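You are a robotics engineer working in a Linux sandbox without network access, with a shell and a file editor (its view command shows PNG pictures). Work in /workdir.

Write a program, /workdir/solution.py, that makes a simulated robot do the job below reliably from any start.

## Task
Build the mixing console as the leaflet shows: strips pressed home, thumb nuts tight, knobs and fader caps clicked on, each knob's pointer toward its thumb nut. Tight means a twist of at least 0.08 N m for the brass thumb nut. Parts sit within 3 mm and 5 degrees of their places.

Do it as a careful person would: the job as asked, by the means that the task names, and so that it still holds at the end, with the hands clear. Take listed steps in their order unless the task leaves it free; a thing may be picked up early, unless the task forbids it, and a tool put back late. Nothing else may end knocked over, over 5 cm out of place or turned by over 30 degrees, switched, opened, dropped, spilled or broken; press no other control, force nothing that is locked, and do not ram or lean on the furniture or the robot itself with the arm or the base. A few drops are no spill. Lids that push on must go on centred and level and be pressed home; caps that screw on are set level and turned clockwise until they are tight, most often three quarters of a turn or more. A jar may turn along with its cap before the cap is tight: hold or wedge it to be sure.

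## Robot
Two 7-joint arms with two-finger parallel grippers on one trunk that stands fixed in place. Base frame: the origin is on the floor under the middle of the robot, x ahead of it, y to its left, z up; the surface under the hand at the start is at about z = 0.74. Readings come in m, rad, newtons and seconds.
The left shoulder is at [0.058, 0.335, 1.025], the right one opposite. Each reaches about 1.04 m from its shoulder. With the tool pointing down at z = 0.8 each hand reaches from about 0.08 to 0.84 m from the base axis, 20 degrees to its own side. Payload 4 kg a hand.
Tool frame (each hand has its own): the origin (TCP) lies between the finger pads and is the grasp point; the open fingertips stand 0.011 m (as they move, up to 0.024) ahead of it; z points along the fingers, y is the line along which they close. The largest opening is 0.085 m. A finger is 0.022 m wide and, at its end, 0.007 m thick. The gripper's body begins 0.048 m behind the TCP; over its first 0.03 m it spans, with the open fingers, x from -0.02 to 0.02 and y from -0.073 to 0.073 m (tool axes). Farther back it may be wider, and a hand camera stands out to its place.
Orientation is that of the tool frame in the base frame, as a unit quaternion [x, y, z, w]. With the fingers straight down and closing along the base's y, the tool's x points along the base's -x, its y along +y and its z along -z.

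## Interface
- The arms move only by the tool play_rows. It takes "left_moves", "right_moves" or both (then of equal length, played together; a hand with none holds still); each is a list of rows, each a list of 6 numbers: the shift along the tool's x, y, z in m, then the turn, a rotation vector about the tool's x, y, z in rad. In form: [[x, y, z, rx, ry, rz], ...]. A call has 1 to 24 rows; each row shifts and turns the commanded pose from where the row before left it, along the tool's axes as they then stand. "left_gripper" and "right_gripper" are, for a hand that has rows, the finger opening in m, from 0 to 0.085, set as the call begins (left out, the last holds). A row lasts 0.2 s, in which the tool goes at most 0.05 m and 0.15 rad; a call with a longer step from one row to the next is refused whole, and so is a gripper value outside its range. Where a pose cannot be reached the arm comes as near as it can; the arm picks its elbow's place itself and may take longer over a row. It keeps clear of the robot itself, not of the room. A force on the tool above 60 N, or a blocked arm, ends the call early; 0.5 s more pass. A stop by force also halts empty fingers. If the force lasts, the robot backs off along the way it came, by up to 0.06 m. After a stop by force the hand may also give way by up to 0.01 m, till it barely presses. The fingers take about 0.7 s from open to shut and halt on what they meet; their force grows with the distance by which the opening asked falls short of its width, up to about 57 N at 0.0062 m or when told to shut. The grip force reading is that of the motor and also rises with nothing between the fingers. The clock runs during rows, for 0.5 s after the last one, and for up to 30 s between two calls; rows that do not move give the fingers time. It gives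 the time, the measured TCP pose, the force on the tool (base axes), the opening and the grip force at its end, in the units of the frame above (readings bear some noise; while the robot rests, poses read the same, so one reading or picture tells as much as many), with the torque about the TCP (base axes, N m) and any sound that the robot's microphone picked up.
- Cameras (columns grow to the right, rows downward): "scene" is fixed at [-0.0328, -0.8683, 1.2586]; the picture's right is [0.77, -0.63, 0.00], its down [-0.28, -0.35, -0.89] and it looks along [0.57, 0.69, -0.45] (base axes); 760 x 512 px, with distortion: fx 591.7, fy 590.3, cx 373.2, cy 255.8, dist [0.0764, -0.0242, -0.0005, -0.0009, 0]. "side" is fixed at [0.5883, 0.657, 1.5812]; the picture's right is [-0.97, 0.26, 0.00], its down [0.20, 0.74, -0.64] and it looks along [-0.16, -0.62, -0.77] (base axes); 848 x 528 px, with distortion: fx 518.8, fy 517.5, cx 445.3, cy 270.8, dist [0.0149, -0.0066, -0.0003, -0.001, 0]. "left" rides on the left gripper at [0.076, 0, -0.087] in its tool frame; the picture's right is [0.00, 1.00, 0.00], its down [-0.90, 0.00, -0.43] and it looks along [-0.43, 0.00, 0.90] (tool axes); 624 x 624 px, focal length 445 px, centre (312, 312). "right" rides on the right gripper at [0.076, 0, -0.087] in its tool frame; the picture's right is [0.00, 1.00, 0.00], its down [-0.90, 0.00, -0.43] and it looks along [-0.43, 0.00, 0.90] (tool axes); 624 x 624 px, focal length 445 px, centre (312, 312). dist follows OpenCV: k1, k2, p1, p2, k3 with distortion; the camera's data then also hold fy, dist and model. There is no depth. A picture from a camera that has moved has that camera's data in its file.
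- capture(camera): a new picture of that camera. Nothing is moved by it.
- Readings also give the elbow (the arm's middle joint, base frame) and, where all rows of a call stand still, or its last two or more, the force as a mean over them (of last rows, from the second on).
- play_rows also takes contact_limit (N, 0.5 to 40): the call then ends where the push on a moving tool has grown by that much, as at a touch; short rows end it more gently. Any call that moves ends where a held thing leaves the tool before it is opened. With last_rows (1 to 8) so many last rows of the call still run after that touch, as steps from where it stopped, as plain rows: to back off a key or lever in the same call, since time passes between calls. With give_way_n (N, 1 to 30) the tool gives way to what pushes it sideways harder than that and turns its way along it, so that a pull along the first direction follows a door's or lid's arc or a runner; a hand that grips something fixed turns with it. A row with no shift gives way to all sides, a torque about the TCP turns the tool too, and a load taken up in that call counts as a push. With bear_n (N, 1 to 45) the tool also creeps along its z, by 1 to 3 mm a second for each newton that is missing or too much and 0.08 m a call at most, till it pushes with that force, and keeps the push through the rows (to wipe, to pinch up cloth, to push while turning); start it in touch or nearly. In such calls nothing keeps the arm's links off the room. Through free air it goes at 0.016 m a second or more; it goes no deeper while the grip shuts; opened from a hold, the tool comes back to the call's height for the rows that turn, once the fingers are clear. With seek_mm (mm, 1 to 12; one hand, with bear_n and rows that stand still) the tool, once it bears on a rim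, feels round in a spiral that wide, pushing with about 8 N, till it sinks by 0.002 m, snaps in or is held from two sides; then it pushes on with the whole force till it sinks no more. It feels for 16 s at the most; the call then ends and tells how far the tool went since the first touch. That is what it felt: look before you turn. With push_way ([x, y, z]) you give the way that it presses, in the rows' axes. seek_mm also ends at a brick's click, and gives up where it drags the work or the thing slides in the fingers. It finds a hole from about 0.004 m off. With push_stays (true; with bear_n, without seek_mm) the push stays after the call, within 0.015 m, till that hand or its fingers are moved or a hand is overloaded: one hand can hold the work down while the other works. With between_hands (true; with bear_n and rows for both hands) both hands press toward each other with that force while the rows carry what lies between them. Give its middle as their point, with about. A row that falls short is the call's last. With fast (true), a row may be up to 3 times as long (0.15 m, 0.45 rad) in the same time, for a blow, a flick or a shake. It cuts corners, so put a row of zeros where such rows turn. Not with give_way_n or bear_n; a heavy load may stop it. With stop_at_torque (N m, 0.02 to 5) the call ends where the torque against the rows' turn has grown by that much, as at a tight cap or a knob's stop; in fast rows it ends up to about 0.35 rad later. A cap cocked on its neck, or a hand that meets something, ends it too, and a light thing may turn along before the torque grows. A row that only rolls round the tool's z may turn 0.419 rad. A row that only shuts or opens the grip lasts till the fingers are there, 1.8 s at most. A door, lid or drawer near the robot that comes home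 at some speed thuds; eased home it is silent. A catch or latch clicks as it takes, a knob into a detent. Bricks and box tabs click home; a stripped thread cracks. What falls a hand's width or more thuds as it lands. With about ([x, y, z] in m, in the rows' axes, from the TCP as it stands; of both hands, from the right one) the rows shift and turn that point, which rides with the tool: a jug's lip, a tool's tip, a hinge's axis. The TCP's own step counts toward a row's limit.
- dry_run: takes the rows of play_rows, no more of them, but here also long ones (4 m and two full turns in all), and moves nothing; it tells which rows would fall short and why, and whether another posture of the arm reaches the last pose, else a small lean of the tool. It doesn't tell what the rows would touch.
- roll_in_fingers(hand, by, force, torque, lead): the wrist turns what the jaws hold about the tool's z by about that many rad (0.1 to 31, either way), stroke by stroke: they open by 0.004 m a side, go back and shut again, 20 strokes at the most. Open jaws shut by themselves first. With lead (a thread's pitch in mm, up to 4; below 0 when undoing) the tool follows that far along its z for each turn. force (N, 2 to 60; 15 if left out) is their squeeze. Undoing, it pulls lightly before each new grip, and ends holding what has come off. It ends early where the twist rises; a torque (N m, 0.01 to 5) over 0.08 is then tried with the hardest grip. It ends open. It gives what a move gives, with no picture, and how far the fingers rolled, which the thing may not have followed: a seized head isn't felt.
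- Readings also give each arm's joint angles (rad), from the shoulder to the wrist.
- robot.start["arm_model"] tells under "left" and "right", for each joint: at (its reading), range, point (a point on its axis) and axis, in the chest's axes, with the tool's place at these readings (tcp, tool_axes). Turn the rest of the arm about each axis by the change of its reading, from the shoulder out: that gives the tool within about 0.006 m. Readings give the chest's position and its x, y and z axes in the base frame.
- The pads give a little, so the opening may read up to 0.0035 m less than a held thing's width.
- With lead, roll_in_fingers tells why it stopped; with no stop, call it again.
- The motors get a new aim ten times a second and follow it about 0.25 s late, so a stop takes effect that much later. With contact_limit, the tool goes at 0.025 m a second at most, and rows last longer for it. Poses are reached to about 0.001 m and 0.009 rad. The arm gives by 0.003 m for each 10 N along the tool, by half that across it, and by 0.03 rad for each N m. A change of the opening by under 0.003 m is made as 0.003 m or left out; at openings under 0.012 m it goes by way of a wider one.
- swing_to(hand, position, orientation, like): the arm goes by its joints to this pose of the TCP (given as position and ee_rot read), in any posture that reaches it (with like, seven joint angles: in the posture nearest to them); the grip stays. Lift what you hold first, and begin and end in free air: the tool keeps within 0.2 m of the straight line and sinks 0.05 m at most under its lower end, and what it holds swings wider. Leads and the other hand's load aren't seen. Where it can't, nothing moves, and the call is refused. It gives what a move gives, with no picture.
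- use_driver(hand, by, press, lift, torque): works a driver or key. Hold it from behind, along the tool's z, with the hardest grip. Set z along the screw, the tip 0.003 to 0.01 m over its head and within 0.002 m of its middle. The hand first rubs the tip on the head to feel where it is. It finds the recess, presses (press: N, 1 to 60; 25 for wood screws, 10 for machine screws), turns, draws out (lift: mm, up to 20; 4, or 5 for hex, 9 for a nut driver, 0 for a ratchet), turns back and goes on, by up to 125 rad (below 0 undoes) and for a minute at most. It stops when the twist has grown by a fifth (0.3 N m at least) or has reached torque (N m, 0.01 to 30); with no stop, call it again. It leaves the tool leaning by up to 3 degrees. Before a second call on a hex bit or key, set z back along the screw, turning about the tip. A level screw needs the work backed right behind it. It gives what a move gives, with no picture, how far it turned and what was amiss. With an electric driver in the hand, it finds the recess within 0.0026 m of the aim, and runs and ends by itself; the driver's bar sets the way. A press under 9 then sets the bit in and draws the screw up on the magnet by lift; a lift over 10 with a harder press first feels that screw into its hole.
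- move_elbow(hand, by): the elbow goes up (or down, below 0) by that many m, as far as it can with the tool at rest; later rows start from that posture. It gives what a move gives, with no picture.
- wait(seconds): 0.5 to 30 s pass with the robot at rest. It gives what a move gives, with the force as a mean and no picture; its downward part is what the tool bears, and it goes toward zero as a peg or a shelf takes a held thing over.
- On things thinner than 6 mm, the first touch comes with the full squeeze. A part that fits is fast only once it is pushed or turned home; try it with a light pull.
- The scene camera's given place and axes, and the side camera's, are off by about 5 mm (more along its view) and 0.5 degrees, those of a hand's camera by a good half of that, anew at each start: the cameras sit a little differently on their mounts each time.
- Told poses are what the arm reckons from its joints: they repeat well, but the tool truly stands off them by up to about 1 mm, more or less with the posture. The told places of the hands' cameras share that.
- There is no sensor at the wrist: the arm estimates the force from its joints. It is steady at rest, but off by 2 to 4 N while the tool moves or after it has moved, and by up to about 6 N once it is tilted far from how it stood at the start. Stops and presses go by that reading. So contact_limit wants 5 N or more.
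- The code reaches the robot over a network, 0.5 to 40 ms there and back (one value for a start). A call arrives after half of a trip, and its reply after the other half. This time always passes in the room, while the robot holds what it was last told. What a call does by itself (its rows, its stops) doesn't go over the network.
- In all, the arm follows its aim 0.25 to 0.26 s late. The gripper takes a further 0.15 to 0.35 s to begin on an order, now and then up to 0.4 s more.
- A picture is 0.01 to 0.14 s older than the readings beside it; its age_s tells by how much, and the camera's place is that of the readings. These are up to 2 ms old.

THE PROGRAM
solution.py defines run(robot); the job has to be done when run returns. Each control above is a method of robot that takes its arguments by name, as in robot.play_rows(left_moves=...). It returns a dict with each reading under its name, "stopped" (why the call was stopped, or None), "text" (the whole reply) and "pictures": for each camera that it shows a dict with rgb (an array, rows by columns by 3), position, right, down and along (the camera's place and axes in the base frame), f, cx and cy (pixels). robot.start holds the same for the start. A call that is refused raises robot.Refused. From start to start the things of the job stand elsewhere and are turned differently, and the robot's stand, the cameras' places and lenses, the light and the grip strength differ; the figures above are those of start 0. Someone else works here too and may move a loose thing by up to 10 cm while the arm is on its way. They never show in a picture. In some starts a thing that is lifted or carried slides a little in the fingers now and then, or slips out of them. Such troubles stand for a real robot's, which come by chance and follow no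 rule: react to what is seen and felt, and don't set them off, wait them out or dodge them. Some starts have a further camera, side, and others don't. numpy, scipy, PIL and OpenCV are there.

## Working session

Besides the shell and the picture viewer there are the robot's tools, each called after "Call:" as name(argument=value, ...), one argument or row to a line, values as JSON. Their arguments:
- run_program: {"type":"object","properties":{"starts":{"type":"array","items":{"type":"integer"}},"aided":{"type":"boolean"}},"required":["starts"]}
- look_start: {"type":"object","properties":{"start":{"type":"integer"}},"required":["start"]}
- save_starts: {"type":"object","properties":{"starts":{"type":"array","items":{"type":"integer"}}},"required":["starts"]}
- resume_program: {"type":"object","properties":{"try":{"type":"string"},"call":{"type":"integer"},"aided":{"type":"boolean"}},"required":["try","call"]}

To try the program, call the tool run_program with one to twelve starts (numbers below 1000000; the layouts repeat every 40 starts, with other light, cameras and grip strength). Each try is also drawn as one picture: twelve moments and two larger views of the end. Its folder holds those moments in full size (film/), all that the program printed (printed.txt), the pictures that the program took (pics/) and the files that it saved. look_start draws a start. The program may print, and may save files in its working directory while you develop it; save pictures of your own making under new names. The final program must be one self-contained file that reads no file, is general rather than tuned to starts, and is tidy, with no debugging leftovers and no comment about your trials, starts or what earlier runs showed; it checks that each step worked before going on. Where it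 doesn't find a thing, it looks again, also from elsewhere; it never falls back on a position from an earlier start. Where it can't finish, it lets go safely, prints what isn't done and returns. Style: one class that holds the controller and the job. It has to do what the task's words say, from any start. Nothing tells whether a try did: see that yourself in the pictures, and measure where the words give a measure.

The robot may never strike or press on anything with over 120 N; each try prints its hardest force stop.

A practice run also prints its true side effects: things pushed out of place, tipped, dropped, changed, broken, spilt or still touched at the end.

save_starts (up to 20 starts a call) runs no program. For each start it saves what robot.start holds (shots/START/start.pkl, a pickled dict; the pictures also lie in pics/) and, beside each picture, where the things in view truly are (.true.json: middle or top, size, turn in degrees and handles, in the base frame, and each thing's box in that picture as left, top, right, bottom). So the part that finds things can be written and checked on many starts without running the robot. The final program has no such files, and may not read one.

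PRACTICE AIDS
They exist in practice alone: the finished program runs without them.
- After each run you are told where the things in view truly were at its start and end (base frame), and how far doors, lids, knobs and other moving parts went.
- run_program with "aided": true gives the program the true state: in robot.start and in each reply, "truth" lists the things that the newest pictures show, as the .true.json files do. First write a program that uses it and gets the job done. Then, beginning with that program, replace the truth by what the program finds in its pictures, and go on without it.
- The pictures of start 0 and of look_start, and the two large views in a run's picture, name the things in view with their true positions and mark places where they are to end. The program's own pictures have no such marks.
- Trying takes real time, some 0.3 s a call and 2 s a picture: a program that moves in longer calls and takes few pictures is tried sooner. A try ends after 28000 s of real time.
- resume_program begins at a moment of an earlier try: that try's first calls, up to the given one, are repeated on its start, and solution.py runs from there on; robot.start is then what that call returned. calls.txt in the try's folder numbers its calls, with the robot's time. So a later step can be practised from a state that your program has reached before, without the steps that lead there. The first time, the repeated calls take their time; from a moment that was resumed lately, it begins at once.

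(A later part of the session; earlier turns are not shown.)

Call:
run_program(
  starts=[0,7,23,8],
  aided=true,
)

```text
start 0: the program ran to its end; ended at 1926 s after 867 calls; force stops 0; side effects: mix red fader on the floor; picture: runs/014_start0/film.png
truly, at the start (base frame, m): console frame middle [0.587, -0.094, 0.772], turned -89.0 degrees; red channel strip middle [0.434, -0.517, 0.76], turned 179.0 degrees; yellow channel strip middle [0.63, 0.101, 0.772], turned -89.0 degrees; green channel strip middle [0.419, 0.052, 0.76], turned 1.0 degrees; blue channel strip middle [0.626, -0.266, 0.772], turned -91.0 degrees; brass thumb nut middle [0.728, -0.361, 0.747], turned 172.0 degrees; brass thumb nut middle [0.556, -0.335, 0.747], turned -86.0 degrees; brass thumb nut middle [0.719, 0.194, 0.747], turned 16.0 degrees; brass thumb nut middle [0.614, 0.281, 0.747], turned 91.0 degrees; large red knob middle [0.436, 0.41, 0.749], turned -125.0 degrees; large yellow knob middle [0.519, -0.476, 0.749], turned 96.0 degrees; large green knob middle [0.447, -0.189, 0.749], turned -22.0 degrees; large blue knob middle [0.428, 0.354, 0.749], turned 124.0 degrees; small red knob middle [0.4, 0.23, 0.749], turned 87.0 degrees; small yellow knob middle [0.654, -0.451, 0.749], turned 99.0 degrees; small green knob middle [0.594, -0.529, 0.749], turned -52.0 degrees
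truly, at the end (base frame, m): console frame middle [0.587, -0.094, 0.772], turned -89.0 degrees; red channel strip middle [0.595, -0.003, 0.783], turned -89.0 degrees; yellow channel strip middle [0.595, -0.045, 0.783], turned -89.0 degrees; green channel strip middle [0.596, -0.087, 0.783], turned -89.0 degrees; blue channel strip middle [0.596, -0.129, 0.783], turned -89.0 degrees; brass thumb nut middle [0.672, -0.128, 0.801], turned 85.0 degrees; brass thumb nut middle [0.671, -0.002, 0.801], turned -175.0 degrees; brass thumb nut middle [0.671, -0.044, 0.801], turned -70.0 degrees; brass thumb nut middle [0.672, -0.086, 0.801], turned 10.0 degrees; large red knob middle [0.636, -0.003, 0.804], turned -89.0 degrees; large yellow knob middle [0.622, -0.074, 0.804], turned -126.0 degrees; large green knob middle [0.637, -0.087, 0.804], turned -90.0 degrees; large blue knob middle [0.428, 0.354, 0.749], turned 124.0 degrees; small red knob middle [0.4, 0.23, 0.749], turned 87.0 degrees; small yellow knob middle [0.597, -0.063, 0.801], turned -111.0 degrees; small green knob middle [0.616, -0.097, 0.801], turned -145.0 degrees
survey 20 t 49.0 real 81
thumb nut of the blue strip: it could not be picked up
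thumb nut of the blue strip: it could not be picked up
yellow large knob: the hand did not get to where it was sent
yellow large knob: the hand did not get to where it was sent
yellow large knob: the hand did not get to where it was sent
blue large knob: the hand did not get to where it was sent
blue large knob: the hand did not get to where it was sent
blue large knob: the hand did not get to where it was sent
red small knob: the hand did not get to where it was sent
red small knob: the hand did not get to where it was sent
red small knob: the hand did not get to where it was sent
yellow small knob: the hand did not get to where it was sent
yellow small knob: the hand did not get to where it was sent
yellow small knob: the hand did not get to where it was sent
green small knob: the small knob does not go on
green small knob: the hand did not get to where it was sent
green small knob: the hand did not get to where it was sent
blue small knob: the console is not where it was
blue small knob: the hand did not get to where it was sent
blue small knob: the hand did not get to where it was sent
red cap: the hand did not get to where it was sent
red cap: the hand did not get to where it was sent
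red cap: the hand did not get to where it was sent
blue cap: the hand did not get to where it was sent
blue cap: the hand did not get to where it was sent
blue cap: the hand did not get to where it was sent
Not done: yellow large knob, blue large knob, red small knob, yellow small knob, green small knob, blue small knob, red cap, blue cap
t 1926.3 real 2165 calls 867

start 7: the program ran to its end; ended at 1724 s after 931 calls; force stops 0; side effects: none; picture: runs/014_start7/film.png
truly, at the start (base frame, m): console frame middle [0.479, 0.058, 0.772], turned -88.0 degrees; red channel strip middle [0.36, -0.413, 0.76], turned 152.0 degrees; yellow channel strip middle [0.513, 0.233, 0.772], turned -87.0 degrees; green channel strip middle [0.569, 0.324, 0.76], turned 78.0 degrees; blue channel strip middle [0.524, -0.131, 0.772], turned -89.0 degrees; brass thumb nut middle [0.517, -0.32, 0.747], turned -174.0 degrees; brass thumb nut middle [0.477, -0.256, 0.747], turned -147.0 degrees; brass thumb nut middle [0.577, 0.568, 0.747], turned 98.0 degrees; brass thumb nut middle [0.58, 0.457, 0.747], turned -99.0 degrees; large red knob middle [0.279, 0.425, 0.749], turned -14.0 degrees; large yellow knob middle [0.64, -0.314, 0.749], turned -79.0 degrees; large green knob middle [0.331, -0.034, 0.749], turned -176.0 degrees; large blue knob middle [0.321, 0.202, 0.749], turned 2.0 degrees; small red knob middle [0.548, 0.53, 0.749], turned -85.0 degrees; small yellow knob middle [0.589, -0.329, 0.749], turned -162.0 degrees; small green knob middle [0.63, -0.081, 0.749], turned -87.0 degrees
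truly, at the end (base frame, m): console frame middle [0.479, 0.058, 0.772], turned -88.0 degrees; red channel strip middle [0.484, 0.148, 0.783], turned -88.0 degrees; yellow channel strip middle [0.485, 0.106, 0.783], turned -87.0 degrees; green channel strip middle [0.487, 0.064, 0.783], turned -87.0 degrees; blue channel strip middle [0.489, 0.023, 0.783], turned -87.0 degrees; brass thumb nut middle [0.565, 0.025, 0.801], turned 101.0 degrees; brass thumb nut middle [0.477, -0.256, 0.747], turned -147.0 degrees; brass thumb nut middle [0.56, 0.151, 0.801], turned 20.0 degrees; brass thumb nut middle [0.561, 0.109, 0.801], turned 120.0 degrees; large red knob middle [0.525, 0.15, 0.804], turned -88.0 degrees; large yellow knob middle [0.526, 0.108, 0.804], turned -87.0 degrees; large green knob middle [0.528, 0.066, 0.804], turned -86.0 degrees; large blue knob middle [0.53, 0.025, 0.804], turned -86.0 degrees; small red knob middle [0.493, 0.149, 0.804], turned -88.0 degrees; small yellow knob middle [0.494, 0.107, 0.804], turned -89.0 degrees; small green knob middle [0.496, 0.065, 0.804], turned -86.0 degrees
survey 21 t 48.2 real 76
thumb nut of the red strip: the nut has slipped out of the fingers
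thumb nut of the red strip: the fingers did not close on the nut
thumb nut of the green strip: it could not be picked up
thumb nut of the green strip: it could not be picked up
thumb nut of the green strip: it could not be picked up
red cap: the cap has slipped out of the fingers
red cap: the cap does not go on
red cap: it is not in sight
Not done: thumb nut of the green strip, red cap
t 1724.2 real 1957 calls 931

start 23: the program ran to its end; ended at 1803 s after 839 calls; force stops 0; side effects: none; picture: runs/014_start23/film.png
truly, at the start (base frame, m): console frame middle [0.655, -0.086, 0.772], turned -93.0 degrees; red channel strip middle [0.62, -0.349, 0.772], turned -91.0 degrees; yellow channel strip middle [0.603, 0.106, 0.772], turned -91.0 degrees; green channel strip middle [0.632, 0.22, 0.76], turned -93.0 degrees; blue channel strip middle [0.624, -0.284, 0.772], turned -93.0 degrees; brass thumb nut middle [0.681, -0.558, 0.747], turned 165.0 degrees; brass thumb nut middle [0.646, -0.611, 0.747], turned -54.0 degrees; brass thumb nut middle [0.387, 0.152, 0.747], turned -131.0 degrees; brass thumb nut middle [0.84, 0.221, 0.747], turned 117.0 degrees; large red knob middle [0.467, 0.079, 0.749], turned 120.0 degrees; large yellow knob middle [0.72, -0.511, 0.749], turned 46.0 degrees; large green knob middle [0.578, -0.423, 0.749], turned -155.0 degrees; large blue knob middle [0.689, 0.319, 0.749], turned 118.0 degrees; small red knob middle [0.519, 0.35, 0.749], turned -52.0 degrees; small yellow knob middle [0.62, -0.514, 0.749], turned -104.0 degrees; small green knob middle [0.464, -0.252, 0.749], turned -171.0 degrees
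truly, at the end (base frame, m): console frame middle [0.62, -0.089, 0.772], turned -82.0 degrees; red channel strip middle [0.616, 0.001, 0.783], turned -82.0 degrees; yellow channel strip middle [0.622, -0.04, 0.783], turned -82.0 degrees; green channel strip middle [0.628, -0.082, 0.783], turned -82.0 degrees; blue channel strip middle [0.634, -0.123, 0.783], turned -82.0 degrees; brass thumb nut middle [0.703, -0.071, 0.801], turned 78.0 degrees; brass thumb nut middle [0.646, -0.611, 0.747], turned -54.0 degrees; brass thumb nut middle [0.691, 0.012, 0.801], turned 148.0 degrees; brass thumb nut middle [0.697, -0.029, 0.801], turned 37.0 degrees; large red knob middle [0.656, 0.007, 0.804], turned -82.0 degrees; large yellow knob middle [0.661, -0.137, 0.804], turned 81.0 degrees; large green knob middle [0.66, -0.106, 0.802], turned -82.0 degrees; large blue knob middle [0.526, 0.129, 0.749], turned 40.0 degrees; small red knob middle [0.625, 0.003, 0.804], turned -82.0 degrees; small yellow knob middle [0.628, -0.099, 0.801], turned -26.0 degrees; small green knob middle [0.611, -0.066, 0.801], turned 157.0 degrees
survey 20 t 49.7 real 78
thumb nut of the blue strip: it could not be picked up
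thumb nut of the blue strip: it could not be picked up
thumb nut of the blue strip: it could not be picked up
yellow large knob: the large knob has slipped out of the fingers
yellow large knob: the hand did not get to where it was sent
yellow large knob: the hand did not get to where it was sent
green large knob: the hand did not get to where it was sent
green large knob: the hand did not get to where it was sent
green large knob: the hand did not get to where it was sent
blue large knob: the fingers did not close on the large knob
blue large knob: the hand did not get to where it was sent
blue large knob: the hand did not get to where it was sent
yellow small knob: the hand did not get to where it was sent
yellow small knob: the hand did not get to where it was sent
yellow small knob: the hand did not get to where it was sent
green small knob: the hand did not get to where it was sent
green small knob: the hand did not get to where it was sent
green small knob: the hand did not get to where it was sent
blue small knob: the small knob does not go on
blue small knob: the hand did not get to where it was sent
blue small knob: the hand did not get to where it was sent
red cap: the cap has slipped out of the fingers
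red cap: the hand did not get to where it was sent
red cap: the hand did not get to where it was sent
yellow cap: the hand did not get to where it was sent
yellow cap: the hand did not get to where it was sent
yellow cap: the hand did not get to where it was sent
Not done: thumb nut of the blue strip, yellow large knob, green large knob, blue large knob, yellow small knob, green small knob, blue small knob, red cap, yellow cap
t 1803.2 real 1972 calls 839

start 8: the program ran to its end; ended at 3040 s after 1740 calls; force stops 0; side effects: mix red fader is still touched; picture: runs/014_start8/film.png
truly, at the start (base frame, m): console frame middle [0.58, 0.016, 0.772], turned -88.0 degrees; red channel strip middle [0.736, 0.004, 0.76], turned 3.0 degrees; yellow channel strip middle [0.455, 0.259, 0.76], turned 176.0 degrees; green channel strip middle [0.618, 0.315, 0.76], turned -161.0 degrees; blue channel strip middle [0.557, -0.164, 0.76], turned 91.0 degrees; brass thumb nut middle [0.507, -0.297, 0.747], turned 25.0 degrees; brass thumb nut middle [0.488, -0.503, 0.747], turned -42.0 degrees; brass thumb nut middle [0.694, 0.186, 0.747], turned -140.0 degrees; brass thumb nut middle [0.717, 0.316, 0.747], turned -24.0 degrees; large red knob middle [0.744, 0.231, 0.749], turned -109.0 degrees; large yellow knob middle [0.78, -0.394, 0.749], turned 10.0 degrees; large green knob middle [0.677, -0.48, 0.749], turned -3.0 degrees; large blue knob middle [0.751, 0.456, 0.749], turned 108.0 degrees; small red knob middle [0.665, 0.53, 0.749], turned 126.0 degrees; small yellow knob middle [0.696, -0.199, 0.749], turned -29.0 degrees; small green knob middle [0.386, -0.34, 0.749], turned 2.0 degrees
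truly, at the end (base frame, m): console frame middle [0.58, 0.016, 0.772], turned -88.0 degrees; red channel strip middle [0.585, 0.106, 0.783], turned -88.0 degrees; yellow channel strip middle [0.549, 0.062, 0.81], turned 92.0 degrees; green channel strip middle [0.588, 0.022, 0.784], turned -89.0 degrees; blue channel strip middle [0.59, -0.02, 0.782], turned -88.0 degrees; brass thumb nut middle [0.404, -0.113, 0.747], turned 46.0 degrees; brass thumb nut middle [0.403, -0.114, 0.762], turned 1.0 degrees; brass thumb nut middle [0.661, 0.109, 0.822], turned 133.0 degrees; brass thumb nut middle [0.661, 0.109, 0.807], turned -117.0 degrees; large red knob middle [0.626, 0.107, 0.806], turned -86.0 degrees; large yellow knob middle [0.656, -0.103, 0.807], turned -61.0 degrees; large green knob middle [0.605, -0.072, 0.805], turned -169.0 degrees; large blue knob middle [0.631, -0.019, 0.805], turned -78.0 degrees; small red knob middle [0.594, 0.106, 0.806], turned -67.0 degrees; small yellow knob middle [0.647, -0.201, 0.748], turned 81.0 degrees; small green knob middle [0.556, -0.051, 0.802], turned -80.0 degrees
 up
thumb nut of the blue strip: it could not be picked up
thumb nut of the blue strip: it could not be picked up
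red large knob: the console is not where it was
red large knob: the hand did not get to where it was sent
red large knob: the hand did not get to where it was sent
yellow large knob: the hand did not get to where it was sent
yellow large knob: the hand did not get to where it was sent
yellow large knob: the hand did not get to where it was sent
green large knob: the hand did not get to where it was sent
green large knob: the hand did not get to where it was sent
green large knob: the hand did not get to where it was sent
blue large knob: the console is not where it was
blue large knob: the hand did not get to where it was sent
blue large knob: the hand did not get to where it was sent
red small knob: the console is not where it was
red small knob: the hand did not get to where it was sent
red small knob: the hand did not get to where it was sent
yellow small knob: the hand did not get to where it was sent
yellow small knob: the hand did not get to where it was sent
yellow small knob: the hand did not get to where it was sent
green small knob: the hand did not get to where it was sent
green small knob: the hand did not get to where it was sent
green small knob: the hand did not get to where it was sent
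blue small knob: the hand did not get to where it was sent
blue small knob: the hand did not get to where it was sent
blue small knob: the hand did not get to where it was sent
red cap: the hand did not get to where it was sent
red cap: the hand did not get to where it was sent
red cap: the hand did not get to where it was sent
yellow cap: the hand did not get to where it was sent
yellow cap: the hand did not get to where it was sent
yellow cap: the hand did not get to where it was sent
green cap: the console is not where it was
green cap: the hand did not get to where it was sent
green cap: the hand did not get to where it was sent
blue cap: the console is not where it was
blue cap: the hand did not get to where it was sent
blue cap: the hand did not get to where it was sent
Not done: yellow strip, green strip, blue strip, thumb nut of the red strip, thumb nut of the yellow strip, thumb nut of the green strip, thumb nut of the blue strip, red large knob, yellow large knob, green large knob, blue large knob, red small knob, yellow small knob, green small knob, blue small knob, red cap, yellow cap, green cap, blue cap
t 3040.5 real 2757 calls 1740
```

```bash
cd /workdir; ls; ls src dev; wc -l src/*; cat src/a_shapes.py
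```

```text
dev
pics
runs
shots
solution.py
src
start0
dev:
ba.py
base.py
build.py
cal0.pkl
colstat.py
crops.py
dims.py
exp_phys.py
exp_phys2.py
exp_phys3.py
exp_survey.py
known0.pkl
known1.pkl
known10.pkl
known11.pkl
known2.pkl
known3.pkl
known4.pkl
known5.pkl
known6.pkl
known7.pkl
known8.pkl
known9.pkl
layouts.py
m.png
m1.py
m2.png
m2.py
m3.py
m4.py
meas.py
mont.py
reach.py
sheet0.png
sheet1.png
sheet2.png
sheet3.png
show.sh
t1.py
t10.py
t11.py
t2.py
t3.py
t4.py
t5.py
t6.py
t7.py
t8.py
t9.py
vt.py
wrap.py

src:
a_shapes.py
b_vision.py
c_find.py
d_plan.py
e_job.py
  279 src/a_shapes.py
  161 src/b_vision.py
  275 src/c_find.py
  232 src/d_plan.py
  462 src/e_job.py
 1409 total
"""Builds the mixing console: strips, thumb nuts, large knobs, small knobs, fader caps.

Every thing is a small set of boxes and cylinders.  These shapes serve to find the things in
the hand cameras' pictures, to measure their poses from their edges, and to keep the hands clear.
"""
from functools import lru_cache
from itertools import combinations, product
from types import SimpleNamespace

import cv2
import numpy as np
from scipy.spatial.transform import Rotation

MM = 0.001
TABLE_Z = 0.74
UP = np.array([0.0, 0.0, 1.0])
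HANDS = ("left", "right")

TABLE, RED, YELLOW, GREEN, BLUE, GREY, WOOD, DARK, BLACK, WHITE, BRASS, STEEL, MIRROR, PAPER, HAND = range(15)
COLOURS = {RED: "red", YELLOW: "yellow", GREEN: "green", BLUE: "blue"}
# Brightness, red/green and blue/green of each paint, as logarithms relative to the table top.
TONES = np.array([
    [0.0, 0.0, 0.0], [-0.7, 0.9, 0.15], [-0.2, 0.0, -0.7], [-0.7, -0.68, -0.17], [-0.7, -0.5, 0.7],
    [-0.1, -0.12, 0.27], [-0.7, 0.2, 0.05], [-1.0, -0.12, 0.27], [-1.7, -0.1, 0.25],
    [0.1, -0.12, 0.25], [-0.3, 0.15, -0.75], [-0.3, -0.1, 0.22], [-0.4, -0.05, 0.1],
    [0.1, -0.12, 0.25], [-1.7, -0.1, 0.25]])

# The console's frame: x across the bays, y toward the studs.  A strip's frame has the same axes.
BAY_X = {RED: -90.0, YELLOW: -48.0, GREEN: -6.0, BLUE: 36.0}
STRIP_Y, STRIP_Z, TAB_Y = 9.25, 10.0, -23.0
PLATE_TOP = 43.2
STRIP_LIE = np.radians(84)
STEPS = ("strip", "nut", "large knob", "small knob", "cap")
# Per small part: its place along the strip, the height of its underside there, its width, its height.
PARTS = {
    "nut": SimpleNamespace(y=76.0, z=43.3, width=20.4, height=15.0),
    "large knob": SimpleNamespace(y=41.2, z=45.0, width=22.0, height=17.8),
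    "small knob": SimpleNamespace(y=9.0, z=45.0, width=16.0, height=17.8),
    "cap": SimpleNamespace(y=-67.0, z=44.5, width=14.0, height=15.8),
}
LEAFLET_WIDTH, LEAFLET_LEAN = 0.42, 0.44


def rotation(vector):
    return cv2.Rodrigues(np.array(vector, float))[0]


def rotation_vector(matrix):
    return Rotation.from_matrix(matrix).as_rotvec()


def yawed(angle):
    return rotation(UP * angle)


def unit(vector):
    return vector / np.maximum(np.linalg.norm(vector, axis=-1, keepdims=True), 1e-12)


def wrapped(angle):
    return (angle + np.pi) % (2 * np.pi) - np.pi


def pose(axes=np.eye(3), origin=(0.0, 0.0, 0.0)):
    matrix = np.eye(4)
    matrix[:3, :3], matrix[:3, 3] = axes, origin
    return matrix


def shifted(frame, shift):
    return pose(frame[:3, :3], frame[:3, 3] + shift)


def inverse(frame):
    return pose(frame[:3, :3].T, -frame[:3, :3].T @ frame[:3, 3])


def apply(frame, points):
    return points @ frame[:3, :3].T + frame[:3, 3]


def box(x, y, z, paint, is_round=False):
    """A solid from its ranges in mm: centre, half sizes, whether it is round about z, paint."""
    ranges = np.array([x, y, z], float) * MM
    return [*ranges.mean(1), *np.ptp(ranges, axis=1) / 2, is_round, paint]


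def around(middle, size):
    return middle - size / 2, middle + size / 2


def disc(x, y, diameter, z, paint):
    return box(around(x, diameter), around(y, diameter), z, paint, True)


def console_solids():
    solids = [box((-112, 112), (-101, 101.7), (0, 49.9), DARK), box((58.1, 112), (-81.1, 99.7), (50, 53), GREY),
              box((-126, -112), (-104, 104.5), (0, 57), WOOD), box((112, 126), (-104, 104.5), (0, 57), WOOD)]
    for y in (40.3, 76.4):
        solids += [box((62, 108), around(y, 29.8), (53, 55.1), BLACK), box((64.7, 105.2), around(y, 24.4), (55.1, 55.3), WHITE)]
    for colour, x in BAY_X.items():
        solids += [box(around(x, 35.1), (-71.75, 59.75), (49.9, 50), BLACK),
                   box(around(x, 36.3), (-98.9, -84.55), (50, 50.5), colour),
                   disc(x, STRIP_Y + PARTS["nut"].y, 5.8, (50, 63), STEEL)]
    return solids


def strip_solids(colour):
    solids = [box(around(0, 33), (-79.4, 48.6), (0, 40.4), MIRROR),
              box(around(0, 41.1), (-90, 90), (40.4, PLATE_TOP), GREY),
              box((-20.65, -15.45), (-90.15, 60.2), (PLATE_TOP, PLATE_TOP + 0.2), colour),
              box((15.45, 20.65), (-90.15, 60.2), (PLATE_TOP, PLATE_TOP + 0.2), colour),
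              box(around(0, 6.4), around(TAB_Y, 23), (PLATE_TOP, 64.7), colour),
              box(around(0, 2.3), (-85, -41), (PLATE_TOP, PLATE_TOP + 0.2), BLACK),
              box(around(0, 7.8), around(PARTS["cap"].y, 13.9), (PLATE_TOP, 44.6), BLACK),
              box(around(0, 3), around(PARTS["cap"].y, 8), (44.6, 53), MIRROR)]
    return solids + [disc(0, PARTS[kind].y, 6, (PLATE_TOP, 55), MIRROR) for kind in ("large knob", "small knob")]


def part_solids(kind, colour):
    width, top = PARTS[kind].width, PARTS[kind].height
    if kind == "nut":
        return [disc(0, 0, width, (2.6, top - 0.3), BRASS), disc(0, 0, 14, (0, 2.6), BRASS),
                disc(0, 0, 6.2, (-0.05, top), BLACK)]
    mark = BLACK if colour == YELLOW else WHITE
    if kind == "cap":
        return [box(around(0, width), around(0, 23.8), (0, top), colour),
                box(around(0, 12.4), around(0, 2), (top, top + 0.2), mark)]
    return [disc(0, 0, width, (0, top - 1.2), colour), disc(0, 0, width - 0.8, (top - 1.2, top), colour),
            box(around(0, 2), (0.8, width / 2 - 0.6), (top, top + 0.4), mark)]


def leaflet_solids():
    """The board, and in steps the stand behind it."""
    return [box(around(0, LEAFLET_WIDTH / MM), (38 * step, 38 * step + 38), (18 * step, 297 - 32 * step), PAPER)
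            for step in range(6)]


def tip_reach(opening):
    """How far the fingertips stand ahead of the tool's origin."""
    return (np.sqrt(57.15 ** 2 - (opening / MM / 2 - 5.8) ** 2) - 32.8) * MM


def hand_solids(opening):
    tip, inner = tip_reach(opening) / MM, opening / MM / 2
    solids = [box((-20, 20), around(0, max(132, 2 * inner + 62)), (-78, -48), HAND),
              disc(0, 0, 92, (-150, -68), HAND), disc(0, 0, 100, (-310, -150), HAND),
              disc(0, 0, 160, (-235, -165), HAND), box((30, 98), (-23, 23), (-125, -87), HAND)]
    for low, high, thick, half in ((0, 6, 8.5, 11), (6, 20, 12.5, 11), (20, 37, 17, 13.5),
                                   (37, 48, 31, 13.5), (48, tip + 48, 33, 19.5)):
        solids += [box((-half, half), (side * inner, side * (inner + thick)), (tip - high, tip - low), HAND)
                   for side in (-1, 1)]
    return solids


def outline_samples(solids, spacing):
    """Points on the solids' rims and edges, with the edges' directions."""
    points, tangents = [], []
    for solid in solids:
        centre, half = solid[:3], solid[3:6]
        levels = (-1, 1) if half[2] > 0.75 * MM else (1,)
        if solid[6]:
            angles = np.linspace(0, 2 * np.pi, max(12, int(2 * np.pi * half[0] / spacing)), endpoint=False)
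            cos, sin, one = np.cos(angles), np.sin(angles), np.ones_like(angles)
            points += [centre + half * np.c_[cos, sin, level * one] for level in levels]
            tangents += [np.c_[-sin, cos, 0 * one]] * len(levels)
            continue
        for axis in range(3 if len(levels) == 2 else 2):
            count = max(1, int(2 * half[axis] / spacing))
            run = np.outer((np.arange(count) + 0.5) * 2 / count - 1, np.eye(3)[axis])
            for signs in product((-1, 1), (-1, 1) if axis == 2 else levels):
                points.append(centre + half * (run + np.insert(signs, axis, 0)))
                tangents.append(np.tile(np.eye(3)[axis], (count, 1)))
    return np.vstack(points), np.vstack(tangents)


def surface_samples(solids):
    """Points all over the solids' surfaces, closer together on thin solids."""
    points = []
    for solid in solids:
        half = solid[3:6]
        spacing = np.clip(np.sort(half)[1] * 0.6, 5 * MM, 18 * MM)
        grid = np.array(list(product(*(np.linspace(-1, 1, int(np.ceil(2 * h / spacing)) + 1) for h in half))))
        grid = grid[np.abs(grid).max(1) > 0.999]
        if solid[6]:
            grid[:, :2] = unit(grid[:, :2]) * np.abs(grid[:, :2]).max(1, keepdims=True)
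        points.append(solid[:3] + half * grid)
    return np.vstack(points)


@lru_cache(maxsize=None)
def shape(kind, variant=None):
    """The shape of a kind of thing; the variant is its colour, or a hand's opening."""
    builders = {"console": console_solids, "leaflet": leaflet_solids,
                "strip": lambda: strip_solids(variant), "hand": lambda: hand_solids(variant)}
    solids = np.array(builders[kind]() if kind in builders else part_solids(kind, variant), float)
    low, high = (solids[:, :3] - solids[:, 3:6]).min(0), (solids[:, :3] + solids[:, 3:6]).max(0)
    edges, tangents = outline_samples(solids, np.clip(np.max(high - low) / 65, 0.8 * MM, 5 * MM))
    return SimpleNamespace(solids=solids, centre=(low + high) / 2, half=(high - low) / 2, edges=edges,
                           tangents=tangents, corners=np.array(list(product(*zip(low, high)))),
                           surface=surface_samples(solids[solids[:, 5] > 0.75 * MM]))


def seat_of(kind, bay):
    """Where a part of this bay belongs, in the console's frame."""
    y, z = (0, 0) if kind == "strip" else (PARTS[kind].y, PARTS[kind].z)
    return pose(origin=np.array([BAY_X[bay], STRIP_Y + y, STRIP_Z + z]) * MM)


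def make_thing(kind, colour, frame):
    return SimpleNamespace(kind=kind, colour=colour, frame=frame, shape=shape(kind, colour))


def moved(thing, frame):
    return SimpleNamespace(**{**vars(thing), "frame": frame})


def middle(thing):
    return apply(thing.frame, thing.shape.centre)


def resting(kind, colour, axes, place, level=TABLE_Z):
    """A thing with these axes that rests on a level surface with its middle over the place."""
    form = shape(kind, colour)
    origin = np.r_[place[:2] - axes[:2] @ form.centre, level - np.min(form.surface @ axes[2])]
    return make_thing(kind, colour, pose(axes, origin))


def ray_lengths(origin, rays, centres, halves, rounds):
    """How far each ray goes until it enters each solid; infinite where it misses."""
    offset = origin - centres
    slope = 1 / np.where(np.abs(rays) < 1e-9, 1e-9, rays)[:, None]
    mid, span = -offset * slope, halves * np.abs(slope)
    enter, leave = (mid - span).max(2), (mid + span).min(2)
    if np.any(rounds):
        flat, off = rays[:, :2], offset[rounds, :2]
        square = np.maximum((flat ** 2).sum(1, keepdims=True), 1e-12)
        closest = -(flat @ off.T) / square
        chord = closest ** 2 - ((off ** 2).sum(1) - halves[rounds, 0] ** 2) / square
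        root = np.sqrt(np.abs(chord)) * np.sign(chord)
        enter[:, rounds] = np.maximum(enter[:, rounds], closest - root)
        leave[:, rounds] = np.minimum(leave[:, rounds], closest + root)
    return np.where((enter <= leave) & (enter > 0), enter, np.inf)


def cast(eye, rays, things):
    """For each ray: its length to the first hit, the paint there, and which thing it is (-1: table)."""
    length = np.where(rays[:, 2] < -1e-3, (TABLE_Z - 0.5 * MM - eye[2]) / np.minimum(rays[:, 2], -1e-3), 9.0)
    paint, owner = np.full(len(rays), TABLE), np.full(len(rays), -1)
    for index, thing in enumerate(things):
        form, axes = thing.shape, thing.frame[:3, :3]
        origin, local = (eye - thing.frame[:3, 3]) @ axes, rays @ axes
        toward = form.centre - origin
        near = np.flatnonzero(toward @ toward - np.maximum(local @ toward, 0) ** 2 <= form.half @ form.half)
        if len(near):
            solids = form.solids
            lengths = ray_lengths(origin, local[near], solids[:, :3], solids[:, 3:6], solids[:, 6] > 0)
            first, shortest = lengths.argmin(1), lengths.min(1)
            closer = shortest < length[near]
            hit = near[closer]
            length[hit], paint[hit], owner[hit] = shortest[closer], solids[first[closer], 7], index
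    return length, paint, owner


def distance_to(points, things, limit=0.03):
    """The least distance of any of the points from the things, or the limit if that is less."""
    least = limit
    for thing in things:
        form = thing.shape
        local = (points - thing.frame[:3, 3]) @ thing.frame[:3, :3]
        local = local[(np.abs(local - form.centre) < form.half + max(least, 0)).all(1)]
        if len(local):
            solids = form.solids
            offset = np.abs(local[:, None] - solids[:, :3])
            rounds = solids[:, 6] > 0
            offset[:, rounds, 0], offset[:, rounds, 1] = np.hypot(offset[:, rounds, 0], offset[:, rounds, 1]), 0
            gap = offset - solids[:, 3:6]
            least = min(least, np.min(np.linalg.norm(np.maximum(gap, 0), axis=2) + np.minimum(gap.max(2), 0)))
    return least
```

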